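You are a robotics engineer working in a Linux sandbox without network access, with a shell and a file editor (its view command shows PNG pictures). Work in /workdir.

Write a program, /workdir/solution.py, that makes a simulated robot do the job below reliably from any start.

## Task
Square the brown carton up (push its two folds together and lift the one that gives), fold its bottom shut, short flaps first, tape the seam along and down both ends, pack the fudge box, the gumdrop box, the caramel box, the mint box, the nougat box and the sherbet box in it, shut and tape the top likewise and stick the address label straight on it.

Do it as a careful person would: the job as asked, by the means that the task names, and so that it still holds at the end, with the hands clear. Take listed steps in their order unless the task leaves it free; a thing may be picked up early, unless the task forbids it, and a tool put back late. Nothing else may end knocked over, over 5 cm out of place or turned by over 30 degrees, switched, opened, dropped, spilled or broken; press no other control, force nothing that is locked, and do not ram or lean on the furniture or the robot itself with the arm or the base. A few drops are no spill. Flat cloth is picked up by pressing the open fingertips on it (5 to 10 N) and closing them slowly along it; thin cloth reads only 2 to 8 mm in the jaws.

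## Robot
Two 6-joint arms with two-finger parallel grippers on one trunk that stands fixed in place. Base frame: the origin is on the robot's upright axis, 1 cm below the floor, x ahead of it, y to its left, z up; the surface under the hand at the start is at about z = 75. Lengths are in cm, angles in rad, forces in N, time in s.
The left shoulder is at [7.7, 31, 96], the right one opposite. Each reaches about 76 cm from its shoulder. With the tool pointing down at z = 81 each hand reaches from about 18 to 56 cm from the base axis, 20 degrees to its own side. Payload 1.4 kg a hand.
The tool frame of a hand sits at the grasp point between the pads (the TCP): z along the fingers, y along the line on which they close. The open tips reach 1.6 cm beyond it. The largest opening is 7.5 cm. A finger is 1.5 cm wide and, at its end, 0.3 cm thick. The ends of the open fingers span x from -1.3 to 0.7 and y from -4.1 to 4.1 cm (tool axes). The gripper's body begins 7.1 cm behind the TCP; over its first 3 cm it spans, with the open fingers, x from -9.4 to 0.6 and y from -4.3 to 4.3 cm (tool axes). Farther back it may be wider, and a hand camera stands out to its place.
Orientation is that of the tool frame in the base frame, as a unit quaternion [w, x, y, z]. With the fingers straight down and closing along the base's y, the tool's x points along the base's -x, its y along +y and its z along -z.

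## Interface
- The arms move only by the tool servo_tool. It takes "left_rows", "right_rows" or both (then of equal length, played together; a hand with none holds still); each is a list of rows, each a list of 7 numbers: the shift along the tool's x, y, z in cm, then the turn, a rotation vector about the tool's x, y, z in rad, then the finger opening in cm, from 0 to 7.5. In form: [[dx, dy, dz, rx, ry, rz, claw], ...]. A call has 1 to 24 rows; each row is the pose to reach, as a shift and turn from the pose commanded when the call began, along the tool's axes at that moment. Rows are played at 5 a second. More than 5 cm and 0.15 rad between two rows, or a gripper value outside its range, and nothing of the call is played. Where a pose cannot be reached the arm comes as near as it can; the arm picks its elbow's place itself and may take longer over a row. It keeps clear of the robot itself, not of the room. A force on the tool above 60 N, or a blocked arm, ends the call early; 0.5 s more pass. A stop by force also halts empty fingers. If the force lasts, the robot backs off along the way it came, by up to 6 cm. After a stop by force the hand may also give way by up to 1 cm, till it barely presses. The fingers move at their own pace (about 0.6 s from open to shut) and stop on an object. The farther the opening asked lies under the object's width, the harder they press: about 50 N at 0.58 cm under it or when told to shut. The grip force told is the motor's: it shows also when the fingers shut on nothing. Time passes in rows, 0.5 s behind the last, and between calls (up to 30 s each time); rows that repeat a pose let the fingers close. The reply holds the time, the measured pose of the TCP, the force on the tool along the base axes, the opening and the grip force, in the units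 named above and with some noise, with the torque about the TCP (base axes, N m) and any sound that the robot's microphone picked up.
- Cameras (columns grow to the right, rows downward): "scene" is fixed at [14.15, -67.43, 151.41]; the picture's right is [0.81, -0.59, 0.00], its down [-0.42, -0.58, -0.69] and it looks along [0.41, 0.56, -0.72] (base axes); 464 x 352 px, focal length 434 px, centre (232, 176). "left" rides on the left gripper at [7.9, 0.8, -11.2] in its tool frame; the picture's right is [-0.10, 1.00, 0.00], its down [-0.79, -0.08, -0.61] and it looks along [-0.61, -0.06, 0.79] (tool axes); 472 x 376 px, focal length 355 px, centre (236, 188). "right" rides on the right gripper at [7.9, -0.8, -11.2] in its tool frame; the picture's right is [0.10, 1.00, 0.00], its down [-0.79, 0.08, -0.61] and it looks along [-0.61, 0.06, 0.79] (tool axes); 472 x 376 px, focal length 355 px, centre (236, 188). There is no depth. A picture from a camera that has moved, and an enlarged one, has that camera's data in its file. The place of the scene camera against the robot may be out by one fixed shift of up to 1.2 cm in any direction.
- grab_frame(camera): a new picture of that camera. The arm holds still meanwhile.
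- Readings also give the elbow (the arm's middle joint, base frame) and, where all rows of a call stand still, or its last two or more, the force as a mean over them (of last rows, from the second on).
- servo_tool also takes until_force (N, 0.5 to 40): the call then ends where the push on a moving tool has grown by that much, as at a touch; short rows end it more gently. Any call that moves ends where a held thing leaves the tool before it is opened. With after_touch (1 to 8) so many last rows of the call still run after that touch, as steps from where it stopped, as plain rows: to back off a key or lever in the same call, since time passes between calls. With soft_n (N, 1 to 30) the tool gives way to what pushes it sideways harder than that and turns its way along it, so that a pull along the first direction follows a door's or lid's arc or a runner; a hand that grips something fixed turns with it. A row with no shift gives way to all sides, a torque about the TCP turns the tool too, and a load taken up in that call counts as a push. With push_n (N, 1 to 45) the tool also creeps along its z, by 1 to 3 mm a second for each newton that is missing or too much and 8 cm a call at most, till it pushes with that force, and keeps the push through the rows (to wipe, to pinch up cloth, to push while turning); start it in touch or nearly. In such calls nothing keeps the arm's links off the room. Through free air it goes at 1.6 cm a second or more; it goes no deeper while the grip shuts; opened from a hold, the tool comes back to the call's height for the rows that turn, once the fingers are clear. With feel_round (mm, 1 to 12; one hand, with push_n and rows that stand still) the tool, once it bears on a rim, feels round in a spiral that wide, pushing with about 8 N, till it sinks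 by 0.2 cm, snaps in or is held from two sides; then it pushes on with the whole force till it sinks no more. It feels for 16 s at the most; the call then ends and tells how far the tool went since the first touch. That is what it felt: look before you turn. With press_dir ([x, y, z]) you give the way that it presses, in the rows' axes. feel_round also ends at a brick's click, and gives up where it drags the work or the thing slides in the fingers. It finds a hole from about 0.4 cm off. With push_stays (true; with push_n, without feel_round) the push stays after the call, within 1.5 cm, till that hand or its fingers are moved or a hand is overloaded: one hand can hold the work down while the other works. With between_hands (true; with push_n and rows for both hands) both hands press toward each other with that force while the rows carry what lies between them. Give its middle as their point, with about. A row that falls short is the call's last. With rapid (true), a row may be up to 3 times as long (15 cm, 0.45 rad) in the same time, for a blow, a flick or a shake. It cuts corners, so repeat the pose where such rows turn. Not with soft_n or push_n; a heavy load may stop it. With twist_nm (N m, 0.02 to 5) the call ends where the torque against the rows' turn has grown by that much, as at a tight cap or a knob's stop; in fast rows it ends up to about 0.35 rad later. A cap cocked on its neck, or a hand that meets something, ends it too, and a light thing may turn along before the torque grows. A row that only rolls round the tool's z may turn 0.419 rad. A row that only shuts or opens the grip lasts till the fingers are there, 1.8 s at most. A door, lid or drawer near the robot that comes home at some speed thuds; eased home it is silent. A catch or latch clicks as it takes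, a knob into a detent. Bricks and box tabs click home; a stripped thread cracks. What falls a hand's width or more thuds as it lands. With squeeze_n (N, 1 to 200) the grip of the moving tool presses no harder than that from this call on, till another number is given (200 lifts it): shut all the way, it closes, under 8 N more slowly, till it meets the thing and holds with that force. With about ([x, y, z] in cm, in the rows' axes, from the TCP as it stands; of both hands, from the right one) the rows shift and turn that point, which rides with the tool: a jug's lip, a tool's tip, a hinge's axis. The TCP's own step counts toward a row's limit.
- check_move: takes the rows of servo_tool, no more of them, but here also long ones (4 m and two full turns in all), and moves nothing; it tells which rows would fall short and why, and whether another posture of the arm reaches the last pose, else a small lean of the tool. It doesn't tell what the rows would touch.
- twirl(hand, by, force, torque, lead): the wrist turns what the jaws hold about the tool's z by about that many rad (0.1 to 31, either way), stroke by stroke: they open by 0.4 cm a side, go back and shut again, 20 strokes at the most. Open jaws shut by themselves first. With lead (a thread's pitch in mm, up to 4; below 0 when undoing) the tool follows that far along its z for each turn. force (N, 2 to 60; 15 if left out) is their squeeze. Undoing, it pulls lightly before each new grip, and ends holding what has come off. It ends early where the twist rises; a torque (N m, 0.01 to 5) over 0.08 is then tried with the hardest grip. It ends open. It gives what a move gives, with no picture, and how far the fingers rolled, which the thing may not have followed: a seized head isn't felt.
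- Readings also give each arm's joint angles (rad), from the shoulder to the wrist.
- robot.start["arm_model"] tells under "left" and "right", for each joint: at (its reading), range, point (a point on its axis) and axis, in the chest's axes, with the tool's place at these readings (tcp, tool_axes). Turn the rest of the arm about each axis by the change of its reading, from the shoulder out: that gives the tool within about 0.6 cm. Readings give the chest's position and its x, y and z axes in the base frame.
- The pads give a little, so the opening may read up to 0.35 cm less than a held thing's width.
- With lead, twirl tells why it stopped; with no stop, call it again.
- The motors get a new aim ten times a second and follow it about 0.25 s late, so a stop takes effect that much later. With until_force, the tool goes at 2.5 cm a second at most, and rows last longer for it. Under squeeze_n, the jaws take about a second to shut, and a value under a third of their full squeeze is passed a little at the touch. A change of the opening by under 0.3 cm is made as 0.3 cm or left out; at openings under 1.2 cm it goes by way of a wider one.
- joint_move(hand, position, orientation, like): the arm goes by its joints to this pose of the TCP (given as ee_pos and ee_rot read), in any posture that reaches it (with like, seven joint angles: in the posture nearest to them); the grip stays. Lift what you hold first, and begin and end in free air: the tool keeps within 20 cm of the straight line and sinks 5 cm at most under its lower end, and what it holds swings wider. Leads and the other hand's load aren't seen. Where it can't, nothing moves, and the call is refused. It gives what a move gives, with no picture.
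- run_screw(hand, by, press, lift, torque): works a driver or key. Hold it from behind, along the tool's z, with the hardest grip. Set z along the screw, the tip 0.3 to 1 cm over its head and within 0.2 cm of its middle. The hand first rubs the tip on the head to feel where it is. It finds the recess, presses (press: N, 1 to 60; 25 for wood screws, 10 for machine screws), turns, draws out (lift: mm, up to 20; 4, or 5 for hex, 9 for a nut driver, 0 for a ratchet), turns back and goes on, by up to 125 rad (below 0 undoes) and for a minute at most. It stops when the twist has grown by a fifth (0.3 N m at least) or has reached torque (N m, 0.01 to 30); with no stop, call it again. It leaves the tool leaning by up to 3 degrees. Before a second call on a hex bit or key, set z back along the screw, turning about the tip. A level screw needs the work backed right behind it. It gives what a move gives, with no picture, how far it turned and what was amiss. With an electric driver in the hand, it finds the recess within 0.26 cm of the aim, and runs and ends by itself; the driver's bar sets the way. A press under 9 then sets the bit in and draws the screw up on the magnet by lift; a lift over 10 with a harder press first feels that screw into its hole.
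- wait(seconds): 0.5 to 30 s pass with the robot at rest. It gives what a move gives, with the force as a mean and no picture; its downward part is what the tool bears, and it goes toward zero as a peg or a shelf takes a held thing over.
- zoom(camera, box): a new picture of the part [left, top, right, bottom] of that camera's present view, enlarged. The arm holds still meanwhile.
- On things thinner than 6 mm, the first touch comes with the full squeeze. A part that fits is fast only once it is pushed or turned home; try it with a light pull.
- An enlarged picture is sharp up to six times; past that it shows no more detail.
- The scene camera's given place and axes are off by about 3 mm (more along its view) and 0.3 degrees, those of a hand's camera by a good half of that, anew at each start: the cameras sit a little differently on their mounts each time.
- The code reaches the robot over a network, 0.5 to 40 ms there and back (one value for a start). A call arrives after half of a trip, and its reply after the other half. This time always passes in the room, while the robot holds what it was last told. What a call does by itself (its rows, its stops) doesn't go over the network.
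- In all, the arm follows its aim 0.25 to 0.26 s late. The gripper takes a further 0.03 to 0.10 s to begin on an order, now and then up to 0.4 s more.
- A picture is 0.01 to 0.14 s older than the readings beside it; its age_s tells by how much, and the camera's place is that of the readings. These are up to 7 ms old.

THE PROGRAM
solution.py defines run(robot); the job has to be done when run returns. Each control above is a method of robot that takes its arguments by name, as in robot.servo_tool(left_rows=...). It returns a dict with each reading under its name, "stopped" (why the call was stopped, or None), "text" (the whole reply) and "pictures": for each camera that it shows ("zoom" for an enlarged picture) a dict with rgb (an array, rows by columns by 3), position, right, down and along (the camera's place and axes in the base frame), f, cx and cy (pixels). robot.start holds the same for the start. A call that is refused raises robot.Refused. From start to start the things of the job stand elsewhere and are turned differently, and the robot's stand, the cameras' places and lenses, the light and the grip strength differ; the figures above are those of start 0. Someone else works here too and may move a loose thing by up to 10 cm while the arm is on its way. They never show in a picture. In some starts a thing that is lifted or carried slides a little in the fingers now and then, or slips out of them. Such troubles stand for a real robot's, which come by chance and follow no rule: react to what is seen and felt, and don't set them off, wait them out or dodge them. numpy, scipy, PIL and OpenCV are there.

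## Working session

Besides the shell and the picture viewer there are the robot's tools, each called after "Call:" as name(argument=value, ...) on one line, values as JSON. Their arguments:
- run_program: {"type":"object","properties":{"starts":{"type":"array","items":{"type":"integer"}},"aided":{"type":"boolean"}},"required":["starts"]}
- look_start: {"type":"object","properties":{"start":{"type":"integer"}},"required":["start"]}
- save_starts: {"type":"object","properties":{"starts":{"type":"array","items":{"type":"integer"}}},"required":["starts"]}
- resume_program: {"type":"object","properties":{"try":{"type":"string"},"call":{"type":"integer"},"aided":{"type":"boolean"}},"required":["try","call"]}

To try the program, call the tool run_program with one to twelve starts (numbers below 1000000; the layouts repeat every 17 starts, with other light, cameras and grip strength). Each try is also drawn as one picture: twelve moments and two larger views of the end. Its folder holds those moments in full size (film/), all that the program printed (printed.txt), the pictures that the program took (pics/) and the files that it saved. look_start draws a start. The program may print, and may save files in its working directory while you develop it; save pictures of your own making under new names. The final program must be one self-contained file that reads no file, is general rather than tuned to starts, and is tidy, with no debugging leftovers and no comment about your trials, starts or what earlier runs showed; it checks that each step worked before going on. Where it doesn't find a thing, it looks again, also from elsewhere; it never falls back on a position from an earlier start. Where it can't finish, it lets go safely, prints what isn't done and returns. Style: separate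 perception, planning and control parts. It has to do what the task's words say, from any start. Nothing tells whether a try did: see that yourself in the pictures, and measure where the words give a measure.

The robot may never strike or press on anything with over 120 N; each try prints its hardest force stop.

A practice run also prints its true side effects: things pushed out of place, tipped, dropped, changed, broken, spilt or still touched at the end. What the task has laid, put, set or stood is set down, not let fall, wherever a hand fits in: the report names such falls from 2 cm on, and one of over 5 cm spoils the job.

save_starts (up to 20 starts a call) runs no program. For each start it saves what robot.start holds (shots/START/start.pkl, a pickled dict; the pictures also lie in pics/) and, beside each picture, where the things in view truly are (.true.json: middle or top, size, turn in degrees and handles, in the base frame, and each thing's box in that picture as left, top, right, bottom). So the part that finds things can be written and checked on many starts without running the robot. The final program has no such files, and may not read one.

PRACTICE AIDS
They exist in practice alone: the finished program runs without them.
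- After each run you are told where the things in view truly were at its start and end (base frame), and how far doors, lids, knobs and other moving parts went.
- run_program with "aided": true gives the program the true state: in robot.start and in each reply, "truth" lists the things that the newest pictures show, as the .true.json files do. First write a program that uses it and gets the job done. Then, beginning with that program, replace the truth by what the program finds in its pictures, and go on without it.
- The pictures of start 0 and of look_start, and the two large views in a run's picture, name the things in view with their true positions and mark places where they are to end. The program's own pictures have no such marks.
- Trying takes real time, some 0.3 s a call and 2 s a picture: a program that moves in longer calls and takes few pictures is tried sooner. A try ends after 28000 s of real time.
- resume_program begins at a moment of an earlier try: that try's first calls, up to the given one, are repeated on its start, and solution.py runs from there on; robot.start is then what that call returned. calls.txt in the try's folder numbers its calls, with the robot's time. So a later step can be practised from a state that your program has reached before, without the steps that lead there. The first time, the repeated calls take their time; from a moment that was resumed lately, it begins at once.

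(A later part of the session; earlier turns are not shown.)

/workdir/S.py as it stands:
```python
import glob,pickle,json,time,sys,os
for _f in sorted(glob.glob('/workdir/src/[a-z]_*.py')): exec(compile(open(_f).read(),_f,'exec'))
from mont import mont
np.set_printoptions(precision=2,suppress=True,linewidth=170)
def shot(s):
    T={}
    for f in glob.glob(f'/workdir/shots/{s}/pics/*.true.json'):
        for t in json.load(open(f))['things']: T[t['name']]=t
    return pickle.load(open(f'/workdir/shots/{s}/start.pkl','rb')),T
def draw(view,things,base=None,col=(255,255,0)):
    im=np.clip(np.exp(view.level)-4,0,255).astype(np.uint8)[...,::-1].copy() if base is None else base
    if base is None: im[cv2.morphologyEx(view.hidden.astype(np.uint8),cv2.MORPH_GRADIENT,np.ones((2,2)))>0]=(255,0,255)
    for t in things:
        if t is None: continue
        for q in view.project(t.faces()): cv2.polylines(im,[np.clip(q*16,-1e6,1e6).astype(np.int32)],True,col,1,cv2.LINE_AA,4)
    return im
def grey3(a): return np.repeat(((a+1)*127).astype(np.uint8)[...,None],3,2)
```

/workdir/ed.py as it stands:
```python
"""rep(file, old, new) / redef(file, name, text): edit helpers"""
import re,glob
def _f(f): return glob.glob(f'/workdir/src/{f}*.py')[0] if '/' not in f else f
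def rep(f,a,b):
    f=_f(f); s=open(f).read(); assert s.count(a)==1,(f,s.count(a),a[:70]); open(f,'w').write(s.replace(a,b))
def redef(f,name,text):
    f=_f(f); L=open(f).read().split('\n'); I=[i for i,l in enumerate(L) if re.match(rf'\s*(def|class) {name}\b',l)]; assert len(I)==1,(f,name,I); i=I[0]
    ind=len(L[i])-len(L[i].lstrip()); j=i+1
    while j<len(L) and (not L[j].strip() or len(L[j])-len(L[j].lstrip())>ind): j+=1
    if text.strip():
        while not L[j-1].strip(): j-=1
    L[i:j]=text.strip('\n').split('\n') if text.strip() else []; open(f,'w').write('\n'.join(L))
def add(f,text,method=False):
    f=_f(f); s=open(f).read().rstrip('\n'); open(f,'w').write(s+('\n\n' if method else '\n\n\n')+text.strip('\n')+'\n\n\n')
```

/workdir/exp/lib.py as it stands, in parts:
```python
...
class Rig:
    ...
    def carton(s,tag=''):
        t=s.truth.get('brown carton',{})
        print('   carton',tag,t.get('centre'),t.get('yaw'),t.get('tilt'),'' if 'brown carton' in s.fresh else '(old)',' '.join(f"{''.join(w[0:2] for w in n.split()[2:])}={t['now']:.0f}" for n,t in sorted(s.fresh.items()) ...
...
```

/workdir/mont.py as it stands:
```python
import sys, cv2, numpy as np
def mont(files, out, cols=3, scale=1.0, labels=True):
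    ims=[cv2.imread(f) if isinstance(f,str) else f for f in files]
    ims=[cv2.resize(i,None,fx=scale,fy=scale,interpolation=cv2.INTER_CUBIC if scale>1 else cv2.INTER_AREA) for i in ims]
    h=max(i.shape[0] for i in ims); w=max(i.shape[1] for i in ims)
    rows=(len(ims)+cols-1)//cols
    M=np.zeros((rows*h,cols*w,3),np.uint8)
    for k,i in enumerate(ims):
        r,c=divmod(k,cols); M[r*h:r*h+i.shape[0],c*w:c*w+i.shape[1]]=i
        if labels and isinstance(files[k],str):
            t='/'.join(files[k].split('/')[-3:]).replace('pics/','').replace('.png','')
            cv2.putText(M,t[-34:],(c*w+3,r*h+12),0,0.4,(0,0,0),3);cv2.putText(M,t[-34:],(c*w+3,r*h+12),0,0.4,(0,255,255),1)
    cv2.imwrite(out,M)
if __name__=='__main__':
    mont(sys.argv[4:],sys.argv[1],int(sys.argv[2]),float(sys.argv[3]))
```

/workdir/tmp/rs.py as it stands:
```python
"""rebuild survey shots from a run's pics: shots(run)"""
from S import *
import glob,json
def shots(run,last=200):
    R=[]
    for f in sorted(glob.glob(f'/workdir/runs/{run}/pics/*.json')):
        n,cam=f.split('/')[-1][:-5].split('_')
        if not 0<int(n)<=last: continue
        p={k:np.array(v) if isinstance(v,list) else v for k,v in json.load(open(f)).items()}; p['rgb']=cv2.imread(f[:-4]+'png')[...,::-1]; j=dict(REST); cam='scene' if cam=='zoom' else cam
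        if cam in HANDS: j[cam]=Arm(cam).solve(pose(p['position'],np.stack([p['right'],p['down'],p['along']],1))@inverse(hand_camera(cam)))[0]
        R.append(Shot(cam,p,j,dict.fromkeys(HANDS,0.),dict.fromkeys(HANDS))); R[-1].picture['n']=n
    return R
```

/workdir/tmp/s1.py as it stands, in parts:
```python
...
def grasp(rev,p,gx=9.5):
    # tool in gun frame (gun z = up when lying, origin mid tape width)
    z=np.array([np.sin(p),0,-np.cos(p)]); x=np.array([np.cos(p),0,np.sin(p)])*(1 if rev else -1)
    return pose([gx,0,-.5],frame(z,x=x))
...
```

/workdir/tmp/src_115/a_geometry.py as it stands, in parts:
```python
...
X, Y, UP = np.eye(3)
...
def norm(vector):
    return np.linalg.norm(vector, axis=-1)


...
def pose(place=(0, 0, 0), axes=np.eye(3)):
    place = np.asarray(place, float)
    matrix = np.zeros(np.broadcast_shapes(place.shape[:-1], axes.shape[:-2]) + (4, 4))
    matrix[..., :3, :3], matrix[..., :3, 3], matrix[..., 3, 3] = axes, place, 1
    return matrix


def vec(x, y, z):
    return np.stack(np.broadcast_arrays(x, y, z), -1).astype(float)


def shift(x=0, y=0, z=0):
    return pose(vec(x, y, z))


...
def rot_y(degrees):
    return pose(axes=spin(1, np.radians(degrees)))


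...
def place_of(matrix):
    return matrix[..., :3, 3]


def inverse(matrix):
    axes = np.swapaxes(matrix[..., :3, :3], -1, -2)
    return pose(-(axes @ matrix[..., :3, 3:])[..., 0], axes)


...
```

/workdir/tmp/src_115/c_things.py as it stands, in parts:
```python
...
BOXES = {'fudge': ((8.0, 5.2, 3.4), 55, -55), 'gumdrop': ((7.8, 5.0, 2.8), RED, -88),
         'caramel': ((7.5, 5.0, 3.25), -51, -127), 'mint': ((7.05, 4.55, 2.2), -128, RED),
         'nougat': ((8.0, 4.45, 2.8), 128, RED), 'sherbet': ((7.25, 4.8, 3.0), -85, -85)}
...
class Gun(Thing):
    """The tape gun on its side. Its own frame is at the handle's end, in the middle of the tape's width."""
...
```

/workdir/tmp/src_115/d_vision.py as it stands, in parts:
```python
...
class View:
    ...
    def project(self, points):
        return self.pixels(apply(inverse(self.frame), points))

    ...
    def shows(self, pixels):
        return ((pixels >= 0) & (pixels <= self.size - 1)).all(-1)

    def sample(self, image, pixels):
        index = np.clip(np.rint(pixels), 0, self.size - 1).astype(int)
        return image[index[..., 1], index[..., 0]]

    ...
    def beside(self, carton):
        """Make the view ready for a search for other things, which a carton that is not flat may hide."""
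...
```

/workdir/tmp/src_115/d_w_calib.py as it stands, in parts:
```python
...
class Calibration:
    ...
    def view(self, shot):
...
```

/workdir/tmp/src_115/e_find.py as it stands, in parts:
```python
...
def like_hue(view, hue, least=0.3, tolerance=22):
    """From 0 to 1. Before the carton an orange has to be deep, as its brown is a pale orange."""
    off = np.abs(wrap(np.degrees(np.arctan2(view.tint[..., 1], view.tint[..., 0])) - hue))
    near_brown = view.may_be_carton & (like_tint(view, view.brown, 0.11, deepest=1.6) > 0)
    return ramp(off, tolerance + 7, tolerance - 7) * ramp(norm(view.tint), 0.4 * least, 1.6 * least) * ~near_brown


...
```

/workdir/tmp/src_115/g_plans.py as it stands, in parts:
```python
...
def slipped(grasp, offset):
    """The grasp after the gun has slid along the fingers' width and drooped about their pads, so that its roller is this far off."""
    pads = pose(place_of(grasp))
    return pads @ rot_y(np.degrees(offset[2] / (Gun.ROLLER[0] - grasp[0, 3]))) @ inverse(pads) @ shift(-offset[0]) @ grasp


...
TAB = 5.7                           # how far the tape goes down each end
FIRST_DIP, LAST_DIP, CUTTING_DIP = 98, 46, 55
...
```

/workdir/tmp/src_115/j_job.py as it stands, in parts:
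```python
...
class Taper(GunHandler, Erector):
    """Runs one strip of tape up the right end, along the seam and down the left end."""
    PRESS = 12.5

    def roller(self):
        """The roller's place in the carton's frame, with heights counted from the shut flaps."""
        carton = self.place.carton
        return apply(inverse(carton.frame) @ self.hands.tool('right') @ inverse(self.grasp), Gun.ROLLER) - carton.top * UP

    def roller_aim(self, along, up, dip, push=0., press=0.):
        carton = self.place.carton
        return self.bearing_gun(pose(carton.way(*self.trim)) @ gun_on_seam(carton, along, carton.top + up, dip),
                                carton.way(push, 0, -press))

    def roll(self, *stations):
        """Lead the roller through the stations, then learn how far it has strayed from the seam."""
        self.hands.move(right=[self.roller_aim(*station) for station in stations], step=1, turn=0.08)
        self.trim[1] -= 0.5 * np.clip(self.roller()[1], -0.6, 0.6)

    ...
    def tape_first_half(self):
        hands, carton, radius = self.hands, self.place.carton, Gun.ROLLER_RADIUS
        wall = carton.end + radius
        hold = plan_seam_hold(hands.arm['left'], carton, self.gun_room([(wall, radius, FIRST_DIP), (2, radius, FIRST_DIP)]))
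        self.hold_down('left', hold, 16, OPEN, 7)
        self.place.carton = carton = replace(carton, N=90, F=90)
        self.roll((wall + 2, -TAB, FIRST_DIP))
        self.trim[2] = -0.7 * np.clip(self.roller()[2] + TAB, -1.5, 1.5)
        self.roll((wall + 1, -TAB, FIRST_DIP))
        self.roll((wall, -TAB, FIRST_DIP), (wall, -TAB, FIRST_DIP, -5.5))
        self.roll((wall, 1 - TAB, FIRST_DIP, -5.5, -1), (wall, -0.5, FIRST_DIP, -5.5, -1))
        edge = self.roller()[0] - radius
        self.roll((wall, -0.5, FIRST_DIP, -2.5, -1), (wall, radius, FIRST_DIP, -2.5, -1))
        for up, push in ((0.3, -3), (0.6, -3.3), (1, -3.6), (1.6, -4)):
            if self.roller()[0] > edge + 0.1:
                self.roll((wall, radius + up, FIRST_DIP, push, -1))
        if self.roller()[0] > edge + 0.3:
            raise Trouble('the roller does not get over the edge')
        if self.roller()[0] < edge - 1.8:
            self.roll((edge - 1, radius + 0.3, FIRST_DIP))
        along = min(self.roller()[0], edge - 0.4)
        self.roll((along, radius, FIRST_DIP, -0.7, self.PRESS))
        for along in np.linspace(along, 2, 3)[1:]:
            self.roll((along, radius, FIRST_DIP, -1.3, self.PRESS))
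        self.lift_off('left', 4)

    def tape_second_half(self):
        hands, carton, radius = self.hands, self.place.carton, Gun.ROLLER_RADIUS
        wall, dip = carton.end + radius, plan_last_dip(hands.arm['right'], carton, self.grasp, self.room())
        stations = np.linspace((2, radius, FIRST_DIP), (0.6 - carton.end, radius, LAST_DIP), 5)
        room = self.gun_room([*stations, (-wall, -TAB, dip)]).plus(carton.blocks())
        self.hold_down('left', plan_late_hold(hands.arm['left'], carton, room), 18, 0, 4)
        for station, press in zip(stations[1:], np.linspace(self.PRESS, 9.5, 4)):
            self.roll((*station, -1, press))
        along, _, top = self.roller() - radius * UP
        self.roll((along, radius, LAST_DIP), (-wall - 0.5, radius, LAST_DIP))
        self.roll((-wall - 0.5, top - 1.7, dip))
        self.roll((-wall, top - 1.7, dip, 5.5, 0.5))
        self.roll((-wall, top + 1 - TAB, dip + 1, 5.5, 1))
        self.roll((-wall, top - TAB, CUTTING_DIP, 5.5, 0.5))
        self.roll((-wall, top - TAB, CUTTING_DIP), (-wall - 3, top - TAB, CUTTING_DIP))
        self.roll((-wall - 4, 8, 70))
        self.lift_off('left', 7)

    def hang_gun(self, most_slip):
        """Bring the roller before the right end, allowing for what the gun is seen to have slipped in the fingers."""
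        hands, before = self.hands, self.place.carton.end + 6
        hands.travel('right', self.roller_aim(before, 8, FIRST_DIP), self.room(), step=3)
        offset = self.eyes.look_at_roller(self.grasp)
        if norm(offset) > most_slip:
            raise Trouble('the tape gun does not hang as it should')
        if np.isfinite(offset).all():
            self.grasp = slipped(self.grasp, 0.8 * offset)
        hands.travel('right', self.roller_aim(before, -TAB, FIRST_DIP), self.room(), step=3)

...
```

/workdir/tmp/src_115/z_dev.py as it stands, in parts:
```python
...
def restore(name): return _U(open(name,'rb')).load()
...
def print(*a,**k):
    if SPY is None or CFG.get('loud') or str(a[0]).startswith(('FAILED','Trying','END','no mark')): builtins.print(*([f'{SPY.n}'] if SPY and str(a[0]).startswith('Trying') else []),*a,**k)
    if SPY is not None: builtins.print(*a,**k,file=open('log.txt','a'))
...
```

```bash
cd /workdir && export PYTHONPATH=$PYTHONPATH:.:tmp OMP_NUM_THREADS=1 OPENBLAS_NUM_THREADS=1; cat > tmp/e.py <<'E'
from ed import *
rep('j_','''        self.roll((wall, 1 - TAB, FIRST_DIP, -5.5, -1), (wall, -0.5, FIRST_DIP, -5.5, -1))
        edge = self.roller()[0] - radius
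        self.roll((wall, -0.5, FIRST_DIP, -2.5, -1), (wall, radius, FIRST_DIP, -2.5, -1))
''','''        met = self.roller()[0]
        self.roll((wall, 1 - TAB, FIRST_DIP, -5.5, -1), (wall, -0.9, FIRST_DIP, -5.5, -1))
        edge = max(self.roller()[0], met - 0.4) - radius
        self.roll((wall, -0.7, FIRST_DIP, -2.5, -1), (wall, radius, FIRST_DIP, -2.5, -1))
''')
rep('j_','''        for station, press in zip(stations[1:], np.linspace(self.PRESS, 9.5, 4)):
            self.roll((*station, -1, press))
        along, _, top = self.roller() - radius * UP
        self.roll((along, radius, LAST_DIP), (-wall - 0.5, radius, LAST_DIP))
''','''        for station, press in zip(stations[1:-1], (self.PRESS, 11.5, 10.5)):
            self.roll((*station, -1, press))
        top = self.roller()[2] - radius
        self.roll((*stations[-1], -1, 9.5))
        self.roll((self.roller()[0], radius, LAST_DIP), (-wall - 0.5, radius, LAST_DIP))
''')
rep('j_','''            self.grasp = slipped(self.grasp, 0.8 * offset)
''','''            self.grasp = slipped(self.grasp, max(offset[0] - self.SAG, 0), 0.8 * offset[2])
''')
rep('j_','''    PRESS = 12.5

    def roller(''','''    PRESS = 12.5
    SAG = 1.2           # the gun may hang so much too low from the arm's give alone

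    def roller(''')
redef('g_','slipped','''def slipped(grasp, slide, droop):
    """The grasp after the gun has slid along the fingers' width, and its roller has drooped so far about their pads."""
    pads = pose(place_of(grasp))
    return pads @ rot_y(np.degrees(droop / (Gun.ROLLER[0] - grasp[0, 3]))) @ inverse(pads) @ shift(-slide) @ grasp
''')
E
python tmp/e.py; grep -v "let_go\|draw_back\|sync" runs/115_start150/log.txt | awk '/^#1 /{f=1} f' | cut -c1-190 | head -70
```

```text
#1 lay the tape g @83 3s
   89 mint (39.7,25.3,-4) [6.5 4.2 2. ] (array([-0.1,  0.1, -0.1]), 0, [4.2, 6.6, 2.1])
   93 . lower:4 | l tip -37.1 -7.4 5.6 lag 0.1 0.1 0.1 F 1 0 2 g7.5/0
   94 . lower:4 | l tip -37.1 -7.4 4.9 lag 0.1 0.2 0.2 F 1 0 1 g7.5/0
   95 . lower:4 | l tip -37.0 -7.3 4.5 lag 0.1 0.3 0.2 F 0 0 1 g7.5/0
   96 . lower:4 | l tip -36.9 -7.2 0.9 lag 0.0 0.3 0.1 F 0 2 2 g7.5/0
   111 gripped [(4.21, 4.3), (5.98, 0.2)]
   112 . take_box:9 | l tip -37.1 -7.6 6.7 lag 0.0 0.3 0.2 F 1 0 -1 g4.2/5
   114 . lower:4 | l tip -58.7 2.2 4.2 lag 0.0 0.3 0.2 F 0 -0 0 g4.2/5
   115 . lower:4 | l tip -58.7 2.5 1.1 lag 0.0 0.3 -0.1 F 1 -2 4 g4.2/5
   117 . move_box:10 | l tip -58.8 2.5 6.1 lag 0.1 -0.0 -0.3 F 1 -2 -2 g7.5/0
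   140 nougat (68.4,14.9,88) [7.5 4.1 2.6] (array([ 0. ,  0.3, -0.1]), 1, [4.1, 7.5, 2.6])
   145 . drag_box:5 | l tip -25.5 20.1 3.0 lag -0.6 -2.4 -3.3 F -1 -2 5 g0.0/41
   147 . drag_box:7 | l tip -49.4 7.5 2.8 lag -0.5 -2.2 -2.2 F 1 2 2 g0.0/41
   148 . drag_box:8 | l tip -49.2 7.5 6.7 lag -0.2 0.0 -0.1 F 1 1 -2 g0.0/41
   168 sherbet (72.8,2.1,94) [6.7 4.4 2.8] (array([ 0.2,  0.2, -0.1]), -2, [4.5, 6.8, 2.8])
   174 . drag_box:5 | l tip -12.3 24.2 3.5 lag -1.2 -2.7 -4.9 F 0 -1 4 g0.0/41
   176 . drag_box:7 | l tip -38.7 15.8 2.9 lag -0.6 -2.3 -3.3 F 1 2 2 g0.0/41
   177 . drag_box:8 | l tip -38.1 15.6 6.6 lag -0.1 0.2 0.2 F -0 2 -3 g0.0/41
   186 sherbet (63.1,28.1,95) [6.8 4.5 2.8] (array([-0. ,  0.3, -0.1]), -2, [4.5, 6.8, 2.8])
   189 . lower:4 | l tip -38.1 15.6 6.3 lag 0.0 0.0 -0.1 F 0 5 0 g7.5/0
   190 . lower:4 | l tip -38.1 15.5 5.4 lag 0.0 0.2 0.1 F 0 -3 2 g7.5/0
   191 . lower:4 | l tip -38.2 15.8 5.1 lag 0.1 0.1 0.1 F 1 -8 0 g7.5/0
   192 . lower:4 | l tip -38.0 15.6 1.6 lag 0.0 0.1 -0.0 F -1 -1 2 g7.5/0
   207 gripped [(5.18, 4.3), (7.49, 0.1)]
   208 . take_box:9 | l tip -38.2 15.3 6.9 lag 0.1 0.3 0.5 F 0 -2 -3 g5.2/5
   210 . lower:4 | l tip -59.4 -8.8 4.5 lag -0.0 0.6 0.4 F 1 -1 1 g5.2/4
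   211 . lower:4 | l tip -59.4 -8.1 1.4 lag 0.0 0.5 0.3 F -0 0 0 g5.2/3
   213 . move_box:10 | l tip -59.5 -8.3 6.4 lag 0.1 0.0 0.0 F 1 -1 -2 g7.5/0
Trying again: the box is not to be seen
Trying again: the box is not to be seen
Trying again: the box is not to be seen
Trying again: the box is not to be seen
Trying again: the box is not to be seen
Trying again: the box is not to be seen
Trying again: the box is not to be seen
Trying again: the box is not to be seen
Trying again: the box is not to be seen
Trying again: the box is not to be seen
Trying again: the box is not to be seen
Trying again: the box is not to be seen
Trying again: the box is not to be seen
Trying again: the box is not to be seen
Trying again: the box is not to be seen
Trying again: the box is not to be seen
Trying again: the box is not to be seen
Trying again: the box is not to be seen
Trying again: the box is not to be seen
Trying again: the box is not to be seen
FAILED make room for the carton 635 Trouble('the box is not to be seen') look_for:2262 < look_at_box:2268 < g:3420 < g:3454 < fetch_box:2541
   636 end T(49.4,-11.5,-88) t89 c2 
```

```bash
cd /workdir && export PYTHONPATH=$PYTHONPATH:.:tmp OMP_NUM_THREADS=1 OPENBLAS_NUM_THREADS=1; ls runs/115_start150/look0[12]*; ./show BoxHandler look_for look_at_box find_box; cat lk.py | head -30
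```

```text
runs/115_start150/look0134.pkl
runs/115_start150/look0140.pkl
runs/115_start150/look0165.pkl
runs/115_start150/look0168.pkl
runs/115_start150/look0186.pkl
runs/115_start150/look0229.pkl
runs/115_start150/look0250.pkl
runs/115_start150/look0271.pkl
runs/115_start150/look0292.pkl
# j_job.py
class BoxHandler(Worker):
    """Moves the boxes of sweets."""
    BEAR = 3.5      # how hard a fingertip presses on a box: it is of thin card

    def room_round(self, box):
        """The light carton gets a wide berth, as a mere brush would shift it or bend a flap."""
        carton = self.place.carton
        return self.room(box, carton).plus(carton.blocks(), spare=0 if carton.lying else 1.8)

    def take_box(self, name, hand, pick):
        hands, box = self.hands, self.place.boxes[name]
        self.hover_alone(hand, shift(z=6) @ pick, OPEN)
        if not self.eyes.still_there(self.eyes.view(hand), box, lambda view: like_box(view, name, box.place)):
            raise Trouble(f'the {name} box has been moved')
        if hands.lower(hand, pick, [4.8, 4.1, 3.6, 0]) > 1.3:
            raise Trouble(f'a finger has come down on the {name} box')
        if not hands.grip_gently(hand, box.width_in(pick), np.median(box.size)):
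            raise Trouble(f'the fingers do not meet the {name} box')
        hands.move(**{hand: shift(z=6) @ pick}, step=1.2)
        if not -1 < hands.opening(hand) - box.size[1] < 1.4:
            hands.move(**{hand: pick}, step=1.2)
            raise Trouble(f'the {name} box is not well in the hand')

    @contextlib.contextmanager
    def carrying_box(self, name, hand, pick, load):
        """After trouble on the way the box is put back or, if it has slipped out, expected under the hand."""
        hands, box = self.hands, self.place.boxes[name]
        self.take_box(name, hand, pick)
        hands.load[hand] = load
        try:
            yield
        except Trouble:
            with contextlib.suppress(Trouble):
                if hands.holds(hand):
                    hands.travel(hand, shift(z=5) @ pick, self.room(box), step=3)
                    hands.move(**{hand: pick}, step=1.2)
            x, y, _ = place_of(hands.tool(hand))
            self.place.boxes[name] = self.eyes.lose(replace(box, x=x, y=y, table=self.place.table))
            raise
        finally:
            hands.load[hand] = None

    def move_box(self, name, hand, goals, merits):
        hands, place, box = self.hands, self.place, self.place.boxes[name]
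        room = self.room_round(box)
        index, pick, put = plan_transfer(hands.arm[hand], box, goals, merits, room, room, OPEN, neat=False)
        with self.carrying_box(name, hand, pick, box_load(box, inverse(put) @ goals[index])):
            hands.travel(hand, shift(z=5) @ put, self.room(box), step=3)
            if hands.lower(hand, put, [3.5, 0]) > 1.5:
                raise Trouble(f'something lies where the {name} box is to go')
        place.boxes[name] = replace(box.moved_to(goals[index]), table=goals[index][2, 3])
        hands.grip(**{hand: OPEN})
        hands.move(**{hand: shift(z=5) @ put})

    def nudge_box(self, name):
        self.place.boxes[name] = self.nudge(*plan_box_nudge(self.hands.arm, self.place.boxes[name], self.place))

    def drag_box(self, name):
        hands, box = self.hands, self.place.boxes[name]
        hand, goal, (hover, *tools, clear) = plan_drag(hands.arm, box, self.place)
        self.hover_alone(hand, hover, 0)
        tools = pose(place_of(hover - hands.tool(hand))) @ np.array(tools)
        hands.move(**{hand: [tools[0], hands.pressing(hand, tools[0], -self.BEAR * UP)]}, step=0.8)
        self.place.boxes[name] = goal
        hands.move(**{hand: hands.pressing(hand, tools[1:], self.BEAR * (0.4 * unit(goal.place - box.place) - UP))}, step=0.8)
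        hands.move(**{hand: [tools[-1], clear]}, step=1.2)

    def tow_box(self, name):
        hands, box = self.hands, self.place.boxes[name]
        hand, goal, (hover, pick, *tools, clear) = plan_tow(hands.arm, box, self.place)
        self.hover_alone(hand, hover, OPEN)
        if hands.lower(hand, pick, [3.6, 0]) > 1.3 or not hands.grip_gently(hand, box.width_in(pick), box.size[1]):
            raise Trouble(f'the fingers do not catch the {name} box')
        hands.move(**{hand: tools}, step=0.8)
        self.place.boxes[name] = goal
        hands.grip(**{hand: OPEN})
        hands.move(**{hand: clear})

    def park_box(self, name, busy):
        box = self.place.boxes[name]
        self.move_box(name, 'left', *free_spots(self.hands.arm['left'], box, self.place, busy, self.packing_room(box)))

    def fetch_box(self, name, busy):
        """Bring a box to where the left hand reaches it well or, failing that, a stage nearer.

        The easiest way is taken; one that has been tried on this box before counts for less.
        """
        arms, place, box = self.hands.arm, self.place, self.eyes.look_at_box(name)
        ways = {'left': lambda: self.park_box(name, busy),
                'right': lambda: self.move_box(name, 'right', *handover_spots(box, place.carton)),
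                'drag': lambda: self.drag_box(name),
                'tow': lambda: self.tow_box(name),
                'nudge': lambda: self.nudge_box(name)}
        ease = {**rate_hands(arms, box, place, self.room_round(box)), 'drag': 0.03, 'tow': -0.3, 'nudge': -0.4}
        for way in sorted(ease, key=lambda way: (0.35 if way == 'drag' else 0.07) * self.tried[name, way] - ease[way]):
            self.tried[name, way] += 1
            with contextlib.suppress(NoWay):
                return ways[way]()
            self.tried[name, way] -= 1
        raise NoWay(f'there is no way to get at the {name} box')

    def packing_room(self, box):
        """The room in which the box will be picked up for packing."""
        return self.room(box, self.place.carton).plus(self.packing_spot.blocks(), spare=3.5)

    def lies_well(self, name, busy):
        box = self.place.boxes[name]
        grasps, comfort = rate_picks(self.hands.arm['left'], box, self.packing_room(box), neat=False)
        steep = grasps[:, 2, 2] < -cos(50)
        return distance_to([box], busy).min() > 0 and box.table < self.place.table + CARD and (comfort[steep] > 0.05).any()

    def gather_boxes(self):
        """Take the boxes off the ground that the carton will need, and bring them within the left hand's reach."""
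        place, goal = self.place, plan_squaring_spot(self.place, self.spot)
        ways = [place.carton.moved_to(blend(place.carton.frame, goal.frame, part)) for part in (0, 0.3, 0.6, 1)]
        busy = busy_ground(*((way, (-21, 21), (-14.5, 14.5)) for way in ways[1:]), *((way, (-25, -21), (-5, 3)) for way in ways),
                           (goal, (-25, 5), (-16, 16)), (goal, (-31, -25), (-6, 6)), (self.spot, (-21, 19), (-14, 14)),
                           (plan_rolling_spot(place, self.spot), (-14, 14), (-26, 11)), self.packing_area())
        for name in 2 * sorted(BOXES, key=lambda name: norm(place.boxes[name].place - place_of(self.hands.arm['left'].base))):
            self.until(lambda: self.lies_well(name, busy), lambda: self.fetch_box(name, busy), self.eyes.check_boxes, tries=20)

    def packing_area(self):
        return self.packing_spot, (-20, 19), (-14, 11)
# i_eyes.py
    def look_for(self, thing, find, hands, height):
        """Find a thing again from two sides. If it is not where it was, search farther afield, with idle arms out of the way."""
        middle, views = thing.faces().reshape(-1, 3).mean(0), []
        for reach, distances in ((4, (18, 30)), (13, (28, 45)), (26, (38, 58)))[thing in self.fallen:]:
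            for hand in HANDS:
                if reach > 10 and hand not in hands and not self.hands.busy(hand):
                    self.hands.travel(hand, REST[hand], room_of(self.place))
            for hand in hands:
                views += self.glance(hand, middle, np.add(distances, height), views, steepness=30)
            found = find(reach, [view.beside(self.place.carton) for view in views + [self.close_up(middle, 20 + height + 2 * reach)]])
            if found:
                return found
        raise Trouble(f'the {type(thing).__name__.lower()} is not to be seen')
# i_eyes.py
    def look_at_box(self, name):
        place, box = self.place, self.place.boxes[name]
        if box.table > place.table + 1.5:
            box = self.lose(replace(box, table=place.table))
        place.boxes[name] = self.look_for(box, lambda reach, views: find_box(name, box, reach, views, place.things(box), box in self.fallen),
                                          HANDS if box.y < 5 else ('left', 'left'), 0)
        return place.boxes[name]
# e_find.py
def find_box(name, expected, reach, views, others, fallen=False):
    """The named box within reach of where it is expected. Only one that has fallen may lie on other boxes.

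    It is taken to lie flat on the table unless something else fits clearly better.
    """
    size, hue, _ = BOXES[name]
    guesses = around(expected, reach, 1, [0])
    free = distance_to([thing for thing in others if not (fallen and isinstance(thing, Box))], guesses.place + UP) > 1.2
    if not free.any():
        return None
    guesses = replace(guesses, x=guesses.x[free], y=guesses.y[free], yaw=expected.yaw)
    seed, contrast = best_contrast(guesses, views, [like_hue(view, hue) for view in views],
                                   np.vstack([ring(1.3, 2), ring(2.6, 1.5)]), ring(6.5, 2, 16))
    if contrast < 0.1:
        return None
    spread = dict(x=1.2, y=1.2, yaw=50, scale=0.02 if fallen else 0.05)
    lies = [(replace(seed, scale=expected.scale if fallen else 1., shape=tuple(shape)), spread, weight)
            for shape, weight in zip(np.take(size, [(0, 1, 2), (0, 2, 1), (1, 2, 0)]), (1, 0.83, 0.8))]
    if fallen and distance_to(others, seed.place + UP) < 4:
        lies.append((replace(lies[0][0], table=seed.table + 2.5), dict(spread, table=0.8), 0.95))
    fits = [fit_seed(box, leeway, views, lambda view: like_box(view, name, seed.place)) for box, leeway, _ in lies]
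    return fits[np.argmax([score * weight for (_, score), (_, _, weight) in zip(fits, lies)])][0]
"""lk.py RUN[:start] call... [L]: montage of logged looks with the result drawn -> tmp/m.png (L: likeness too)"""
from S import *
W=int(os.environ.get("W",330)); rows=[]; like='L' in sys.argv
for n in sys.argv[1:]:
    if n=='L': continue
    if ':' in n or not rows and n[0]=='0': d=sorted(glob.glob('runs/'+n.replace(':','_start')+('' if ':' in n else '*')))[-1]; continue
    L=restore(f'{d}/look{int(n):04d}.pkl'); ims=[]; lk=[]; r=L['r']
    if not hasattr(r,'faces'): r={'look_at_gun':L['before'].gun,'look_at_label':L['before'].label}.get(L['name'],L['before'].carton)
    for s in L['shots'][-3:]:
        v=L['cal'].view(s); ims.append(cv2.resize(draw(v,[] if os.environ.get('RAW') else [r],s.picture['rgb'][...,::-1].copy()),(W,W*4//5)))
        if like:
            l=sight_carton(v).likeness if isinstance(r,Carton) else like_gun(v) if isinstance(r,Gun) else like_paper(v,r) if isinstance(r,Label) else like_box(v.beside(L['before'].carton),L['a'][0],r.place)
            lk.append(cv2.resize(draw(v,[r],np.dstack([np.uint8(127*(l+1))]*3)),(W,W*4//5)))
    for im in (ims,lk):
        if im: rows.append(np.hstack(im+[im[0]*0]*(3-len(im))))
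cv2.imwrite('tmp/m.png',np.vstack(rows))
```

```bash
cd /workdir && export PYTHONPATH=$PYTHONPATH:.:tmp OMP_NUM_THREADS=1 OPENBLAS_NUM_THREADS=1; cat > tmp/q.py <<'E'
from S import *
import sys,glob
for p in sorted(glob.glob('runs/115_start150/look0[0-2]*.pkl'))[:14]:
    d=restore(p); P=d['before']
    print(p[-8:-4],d['name'],d['a'][:1] if d['name']=='look_at_box' else '',len(d['shots']))
    if P.boxes: print('    ',*['%s(%.0f,%.0f)T%s'%(n[:3],b.x,b.y,tuple(int(round(v)) for v in d['truth'][n+' box']['centre'][:2]) if n+' box' in d['truth'] else '') for n,b in P.boxes.items()])
E
python tmp/q.py; W=460 python lk.py 115:150 229; awk '/^#1 /{exit} {print}' runs/115_start150/log.txt | cut -c1-220 | head -30
```

```text
0067 look_at_gun  3
     fud(53,23)T(53, 22) nou(68,15)T(68, 15) she(73,2)T(72, 2) car(91,-10)T(61, 37) min(40,25)T(39, 25) gum(43,37)T(43, 37)
0072 look_at_gun  3
     fud(53,23)T(53, 22) nou(68,15)T(68, 15) she(73,2)T(72, 2) car(91,-10)T(61, 37) min(40,25)T(39, 25) gum(43,37)T(43, 37)
0089 look_at_box ('mint',) 3
     fud(53,23)T(53, 22) nou(68,15)T(68, 15) she(73,2)T(72, 2) car(91,-10)T(61, 37) min(40,25)T(39, 25) gum(43,37)T(43, 37)
0134 look_at_box ('caramel',) 7
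     fud(53,23)T(53, 22) nou(68,15)T(68, 15) she(73,2)T(72, 2) car(91,-10)T(61, 37) min(48,47)T(48, 47) gum(43,37)T(43, 37)
0140 look_at_box ('nougat',) 3
     fud(53,23)T(53, 22) nou(68,15)T(68, 15) she(73,2)T(72, 2) car(91,-10)T(61, 37) min(48,47)T(48, 47) gum(43,37)T(43, 37)
0165 look_at_box ('caramel',) 7
     fud(53,23)T(53, 22) nou(55,38)T(55, 37) she(73,2)T(72, 2) car(91,-10)T(62, 40) min(48,47)T(48, 47) gum(43,37)T(43, 37)
0168 look_at_box ('sherbet',) 2
     fud(53,23)T(53, 22) nou(55,38)T(55, 37) she(73,2)T(72, 2) car(91,-10)T(62, 40) min(48,47)T(48, 47) gum(43,37)T(43, 37)
0186 look_at_box ('sherbet',) 3
     fud(53,23)T(53, 22) nou(55,38)T(55, 37) she(64,27)T(63, 28) car(91,-10)T(62, 40) min(48,47)T(48, 47) gum(43,37)T(43, 37)
0229 look_at_box ('caramel',) 7
     fud(53,23)T(53, 22) nou(55,38)T(55, 37) she(38,47)T(37, 46) car(91,-10)T(62, 40) min(48,47)T(48, 47) gum(43,37)T(43, 37)
0250 look_at_box ('caramel',) 7
     fud(53,23)T(53, 22) nou(55,38)T(55, 37) she(38,47)T(37, 46) car(91,-10)T(62, 40) min(48,47)T(48, 47) gum(43,37)T(43, 37)
0271 look_at_box ('caramel',) 7
     fud(53,23)T(53, 22) nou(55,38)T(55, 37) she(38,47)T(37, 46) car(91,-10)T(62, 40) min(48,47)T(48, 47) gum(43,37)T(43, 37)
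0292 look_at_box ('caramel',) 7
     fud(53,23)T(53, 22) nou(55,38)T(55, 37) she(38,47)T(37, 46) car(91,-10)T(62, 40) min(48,47)T(48, 47) gum(43,37)T(43, 37)
#0 look over the  @61 28s
   75 . take_gun:14 | r tip 42.6 -2.3 5.5 lag 0.0 0.0 0.2 F 0 -0 2 g7.5/0
   77 . take_gun:17 | r tip 42.6 -2.4 0.7 lag 0.1 0.1 0.1 F 0 -1 0 g7.5/0
   79 . take_gun:21 | r tip 42.5 -2.1 10.4 lag 0.5 1.4 2.1 F 0 -0 -6 g2.2/53
   81 . lay_gun:3 | r tip 49.1 -10.8 0.8 lag -0.3 0.4 -0.1 F -2 -2 3 g2.2/54
   83 . lay_gun:6 | r tip 49.1 -10.6 9.5 lag -0.3 0.2 0.1 F 0 -1 -2 g6.0/0
```

View /workdir/tmp/m.png

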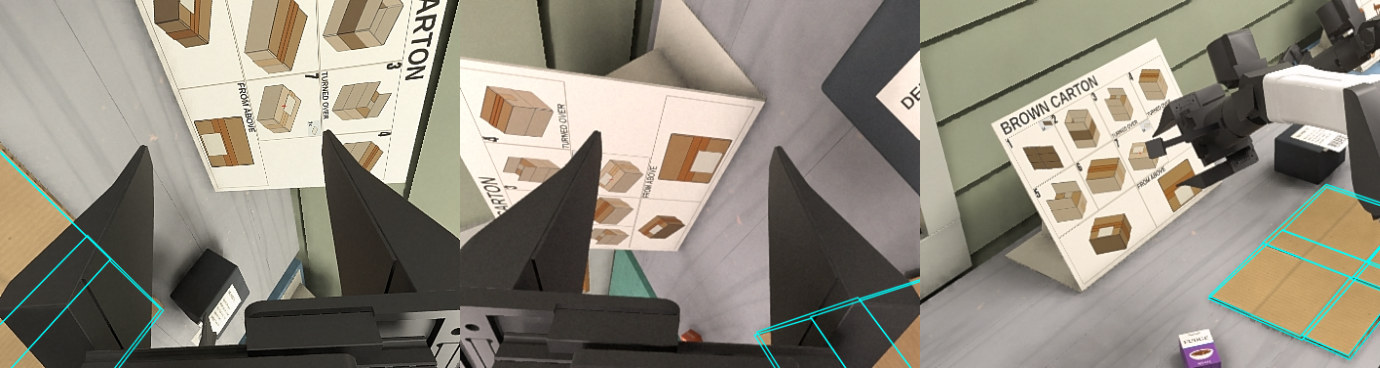

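```bash
cd /workdir && export PYTHONPATH=$PYTHONPATH:.:tmp OMP_NUM_THREADS=1 OPENBLAS_NUM_THREADS=1; grep -n "^def \|^    def " src/e_find.py src/i_eyes.py | sed 's/src.//' | cut -c1-110; ./show survey find_boxes best_contrast like_hue; cat tmp/sr.py
```

```text
e_find.py:5:def like_tint(view, tint, tolerance, palest=0.5, deepest=2.):
e_find.py:13:def sight_carton(view, flat=False):
e_find.py:24:def patches(mask, least):
e_find.py:31:def find_flat_carton(view, table):
e_find.py:46:def carton_spread(expected, given, wider):
e_find.py:54:def fit_carton(expected, spread, sightings):
e_find.py:65:def like_hue(view, hue, least=0.3, tolerance=22):
e_find.py:72:def best_contrast(guesses, views, images, inside, outside):
e_find.py:86:def best_views(thing, views, most=5):
e_find.py:90:    def worth(view):
e_find.py:98:def fit_seed(seed, spread, views, likeness):
e_find.py:110:def around(thing, reach, step, yaws):
e_find.py:117:def ring(radius, height, count=8):
e_find.py:122:def like_box(view, name, place):
e_find.py:133:def find_box(name, expected, reach, views, others, fallen=False):
e_find.py:157:def like_gun(view):
e_find.py:166:def find_gun(expected, reach, turn, views):
e_find.py:177:def like_paper(view, label):
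e_find.py:184:def find_label(expected, reach, views):
e_find.py:197:def find_laid_label(expected, views):
e_find.py:202:def roller_offset(view):
e_find.py:215:def tape_depths(carton, views):
e_find.py:235:def stands_bottom_up(carton, views):
e_find.py:240:def find_edge(start, yaw, distances, length, views):
i_eyes.py:8:    def __init__(self, hands, place):
i_eyes.py:15:    def shoot(self, camera, box=None):
i_eyes.py:24:    def view(self, camera, box=None):
i_eyes.py:27:    def close_up(self, point, size):
i_eyes.py:34:    def tour(self, hand, targets, distances, room):
i_eyes.py:44:    def glance(self, hand, target, distances, unlike=(), steepness=35, side=None):
i_eyes.py:73:    def survey(self):
i_eyes.py:106:    def find_carton_roughly(self):
i_eyes.py:118:    def find_things(self, views):
i_eyes.py:130:    def find_furniture(self, views):
i_eyes.py:139:    def look_at_carton(self, hands=HANDS, or_else=(), **spread):
i_eyes.py:157:    def lose(self, guess):
i_eyes.py:162:    def look_for(self, thing, find, hands, height):
i_eyes.py:176:    def look_at_box(self, name):
i_eyes.py:184:    def check_boxes(self):
i_eyes.py:196:    def look_at_gun(self):
i_eyes.py:202:    def look_at_roller(self, grasp):
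i_eyes.py:215:    def look_at_label(self):
i_eyes.py:220:    def look_at_laid_label(self, expected):
i_eyes.py:229:    def look_at_rolled_carton(self, standing):
i_eyes.py:238:    def look_at_tape(self):
i_eyes.py:252:    def still_there(self, view, thing, likeness):
# i_eyes.py
    def survey(self):
        """Calibrate the arms and cameras on the flat carton, then find everything else."""
        hands, place, calibration = self.hands, self.place, self.calibration
        for hand in HANDS:
            hands.travel(hand, REST[hand], Room(84))
        hands.grip(left=0, right=0)
        carton = self.find_carton_roughly()
        room = Room(carton.table + 7, (Block(shift(carton.x + 54, 0, 100), vec(30, 100, 60)),))
        width, height = self.overview.size
        shots = [self.shoot('scene', [left * width, top * height, (left + 0.6) * width, (top + 0.6) * height])
                 for left, top in zip(*grid([0, 0.4], [0, 0.4]))]
        sides = []
        for hand in HANDS:
            side = SIDE[hand]
            corners = [(17, 10), (17, -10), (-17, 10), (-17, -10), (17, 10), (17, -10), (-10, 0), (10, 0), (0, 0)]
            shots += self.tour(hand, [carton.point(side * along, across, 0) for along, across in corners], (25, 45), room)
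            beside = [(-7, 34), (12, 34), (20, 18)]
            sides += self.tour(hand, [carton.place + [ahead, -side * out, 0] for ahead, out in beside], (33, 48), room)
            hands.travel(hand, REST[hand], room)
        place.carton, miss = calibration.fit(shots, carton)
        if miss > 0.25:
            raise Trouble('the cameras do not agree on where the carton lies')
        hands.arm = {hand: calibration.arm(hand) for hand in HANDS}
        views = [calibration.view(shot).beside(place.carton) for shot in shots + sides]
        for ahead, out in ((0, 30), (20, 25), (-10, 40), (10, 50)):
            missing = self.find_things(views)
            for hand in {'left' if name in BOXES else 'right' for name in missing}:
                targets = [carton.place + [ahead + step, -SIDE[hand] * out, 0] for step in (-8, 8)]
                views += [calibration.view(shot).beside(place.carton) for shot in self.tour(hand, targets, (30, 55), room)]
            if not missing:
                return self.find_furniture(views)
        raise Trouble('not found: ' + ', '.join(missing))
# j_job.py
    def survey(self):
        self.eyes.survey()
        self.spot, self.top_spot = (plan_closing_spot(self.hands.arm, self.place, upright) for upright in (False, True))
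        self.packing_spot = plan_packing_spot(self.hands.arm, self.place)
# e_find.py
def best_contrast(guesses, views, images, inside, outside):
    """The guess for which the images, over all views, are highest at `inside` against `outside`."""
    points = apply(guesses.frame, np.vstack([inside, outside])).astype(np.float32)
    total, count = np.zeros((2, len(points)))
    for view, image in zip(views, images):
        pixels = view.project(points)
        values = np.where(view.shows(pixels), view.sample(np.where(view.hidden, np.nan, image), pixels), np.nan)
        steps = np.clip(values[:, :len(inside)] - values[:, len(inside):], -1, 1)
        total, count = total + np.nansum(steps, 1), count + np.isfinite(steps).sum(1)
    contrast = total / (count + 0.25 * len(inside) * np.sqrt(len(views)))
    best = (contrast * np.sqrt(count)).argmax()
    return guesses.moved_to(guesses.frame[best]), contrast[best]
# e_find.py
def like_hue(view, hue, least=0.3, tolerance=22):
    """From 0 to 1. Before the carton an orange has to be deep, as its brown is a pale orange."""
    off = np.abs(wrap(np.degrees(np.arctan2(view.tint[..., 1], view.tint[..., 0])) - hue))
    near_brown = view.may_be_carton & (like_tint(view, view.brown, 0.11, deepest=1.6) > 0)
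    return ramp(off, tolerance + 7, tolerance - 7) * ramp(norm(view.tint), 0.4 * least, 1.6 * least) * ~near_brown
"""regression of the survey's box search over saved runs"""
from S import *
import S,sys,glob,time
from rs import shots
from multiprocessing import Pool
def one(run):
    try: job=restore(f'runs/{run}/mark0.pkl')[0]
    except Exception as e: return run,'nomark'
    P=job.place; cal=job.eyes.calibration; old=dict(P.boxes); P.boxes.clear()
    last=int(open(f'runs/{run}/log.txt').read().split('#0')[1].split('@')[1].split()[0])
    views=[cal.view(s).beside(P.carton) for s in shots(run,last)]
    if not views: return run,'nopics'
    miss=job.eyes.find_things(views)
    return run,miss,{n:(round(float(norm(b.place-old[n].place)),1),round(float(wrap(b.yaw-old[n].yaw,180))),b.size.round(1).tolist()) for n,b in P.boxes.items() if norm(b.place-old[n].place)>0.6 or abs(wrap(b.yaw-old[n].yaw,180))>6 or b.size[2]>b.size[1]}
runs={}
for f in sorted(glob.glob('runs/09[2-9]*/mark0.pkl')+glob.glob('runs/1*/mark0.pkl')): r=f.split('/')[1]; runs[r.split('_')[1]]=r
with Pool(2) as p: R=p.map(one,list(runs.values()),1)
print(len(R)); [print(r) for r in R if r[1] or r[2]]
```

```bash
cd /workdir && export PYTHONPATH=$PYTHONPATH:.:tmp OMP_NUM_THREADS=1 OPENBLAS_NUM_THREADS=1; ./show find_things find_furniture check_boxes fit_seed like_box; grep -n "^BOXES" -A3 src/c_things.py; cat > tmp/q.py <<'E'
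from S import *
from rs import shots
run='115_start150'
job=restore(f'runs/{run}/mark0.pkl')[0]; P=job.place; cal=job.eyes.calibration
print(P.carton.x,P.carton.y,P.board)
sh=shots(run,61); ims=[]
for s in sh:
    v=cal.view(s).beside(P.carton); p=v.project(vec(61.5,37.3,P.table+2))
    if v.shows(p):
        im=s.picture['rgb'][...,::-1]; l=np.dstack([np.uint8(255*like_hue(v,BOXES['caramel'][1]))]*3); l[v.hidden]=(255,0,0)
        t=v.sample(v.tint,p[None])[0]; print(s.camera,p.round(),np.degrees(np.arctan2(t[1],t[0])).round(),norm(t).round(2))
        ims.append(np.vstack([cv2.resize(cv2.getRectSubPix(np.ascontiguousarray(i),(110,110),tuple(map(float,p))),(200,200)) for i in (im,l)]))
cv2.imwrite('tmp/m.png',np.hstack(ims))
E
python tmp/q.py
```

```text
# i_eyes.py
    def find_things(self, views):
        """Look for what is not found yet; gives the names of what is still missing."""
        place, (x, y, table) = self.place, self.place.carton.place
        place.gun = place.gun or find_gun(Gun(x - 13, y - 40, table, 0), 21, 60, views)
        place.label = place.label or find_label(Label(x + 20, y - 28, table, 0), 18, views)
        for name in sorted(set(BOXES) - set(place.boxes), key=PLAINEST_FIRST.index):
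            box = find_box(name, Box(x + 5, y + 25, table, 0), 36, views, place.things())
            if box:
                place.boxes[name] = box
        found = {'tape gun': place.gun, 'label': place.label, **dict.fromkeys(BOXES), **place.boxes}
        return [name for name, thing in found.items() if not thing]
# i_eyes.py
    def find_furniture(self, views):
        place, middle = self.place, self.place.carton.place
        leftmost, rightmost = max(box.y for box in place.boxes.values()) - middle[1], middle[1] - place.gun.y
        place.edges = [find_edge(middle + 10 * X, 90, leftmost + np.arange(4, 35, 0.7), 50, views),
                       find_edge(middle + 10 * X, -90, rightmost + np.arange(4, 40, 0.7), 50, views),
                       find_edge(middle, 180, np.arange(13, 30, 0.7), 90, views)]
        front = find_edge(middle + 6 * Y, 180, -np.arange(16, 45, 0.7), 40, views)
        place.board = Board(front.x, front.y, front.table, front.yaw + 180)
# i_eyes.py
    def check_boxes(self):
        """Look over the boxes on the table, and find again those that do not show where they were."""
        boxes = self.place.boxes
        middle = np.mean([box.place for box in boxes.values()], 0)
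        views = self.glance('left', middle, (38, 55), steepness=55) + [self.close_up(middle, 55)]
        for name, box in list(boxes.items()):
            seen = [agreement(box, Sighting(view, like_box(view, name, box.place))) for view in views]
            matches = [match for match, visible in seen if visible > 0.5]
            if box in self.fallen or max(matches, default=1) < 0.6:
                with contextlib.suppress(Trouble):
                    self.look_at_box(name)
# e_find.py
def fit_seed(seed, spread, views, likeness):
    """Fit a roughly found thing; gives it and its score, or None if the pictures do not bear it out."""
    sightings = [Sighting(view, likeness(view)) for view in best_views(seed, views)]
    if not sightings:
        return None, 0
    thing, score = search(seed, spread, sightings)
    thing = refine(thing, {name: 3 if name == 'yaw' else sigma / 3 for name, sigma in spread.items()}, sightings)
    if np.median([agreement(thing, sighting)[0] for sighting in sightings]) < 0.7:
        return None, 0
    return thing, score
# e_find.py
def like_box(view, name, place):
    """Likeness to the box's two colours or, less so, to its white; the print on it is filled in. Glare tells nothing."""
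    _, hue, band_hue = BOXES[name]
    ground = np.where(view.hidden, view.table_light, view.light)
    table_light = np.percentile(view.sample(ground, view.project(place + ring(7.5, 0, 24))), 60)
    white = np.maximum(0.7 * ramp(view.light - table_light, 0.03, 0.13), 0.5 * (view.light > GLARE)) * (norm(view.tint) < 0.25)
    likeness = np.maximum.reduce([like_hue(view, hue), like_hue(view, band_hue), white])
    size = int(0.5 * view.focal / norm(place_of(view.frame) - place)) * 2 + 1
    return 2 * cv2.morphologyEx(likeness, cv2.MORPH_CLOSE, cv2.getStructuringElement(cv2.MORPH_ELLIPSE, (size, size))) - 1
170:BOXES = {'fudge': ((8.0, 5.2, 3.4), 55, -55), 'gumdrop': ((7.8, 5.0, 2.8), RED, -88),
171-         'caramel': ((7.5, 5.0, 3.25), -51, -127), 'mint': ((7.05, 4.55, 2.2), -128, RED),
172-         'nougat': ((8.0, 4.45, 2.8), 128, RED), 'sherbet': ((7.25, 4.8, 3.0), -85, -85)}
173-PLAINEST_FIRST = ('fudge', 'nougat', 'sherbet', 'caramel', 'mint', 'gumdrop')   # whose hue is on no other box
49.48324658912242 -11.42011760061594 Board(x=np.float64(82.98324658912242), y=np.float64(-5.420117600615945), table=np.float64(74.40725918464939), yaw=np.float64(1.9999999999999716), scale=1.0)
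scene [134. 236.] -63.0 0.64
scene [223. 160.] -61.0 0.5
left [301. 299.] -109.0 0.03
left [71. 19.] -61.0 0.32
right [464. 260.] -47.0 0.49
right [296. 359.] -12.0 0.06
```

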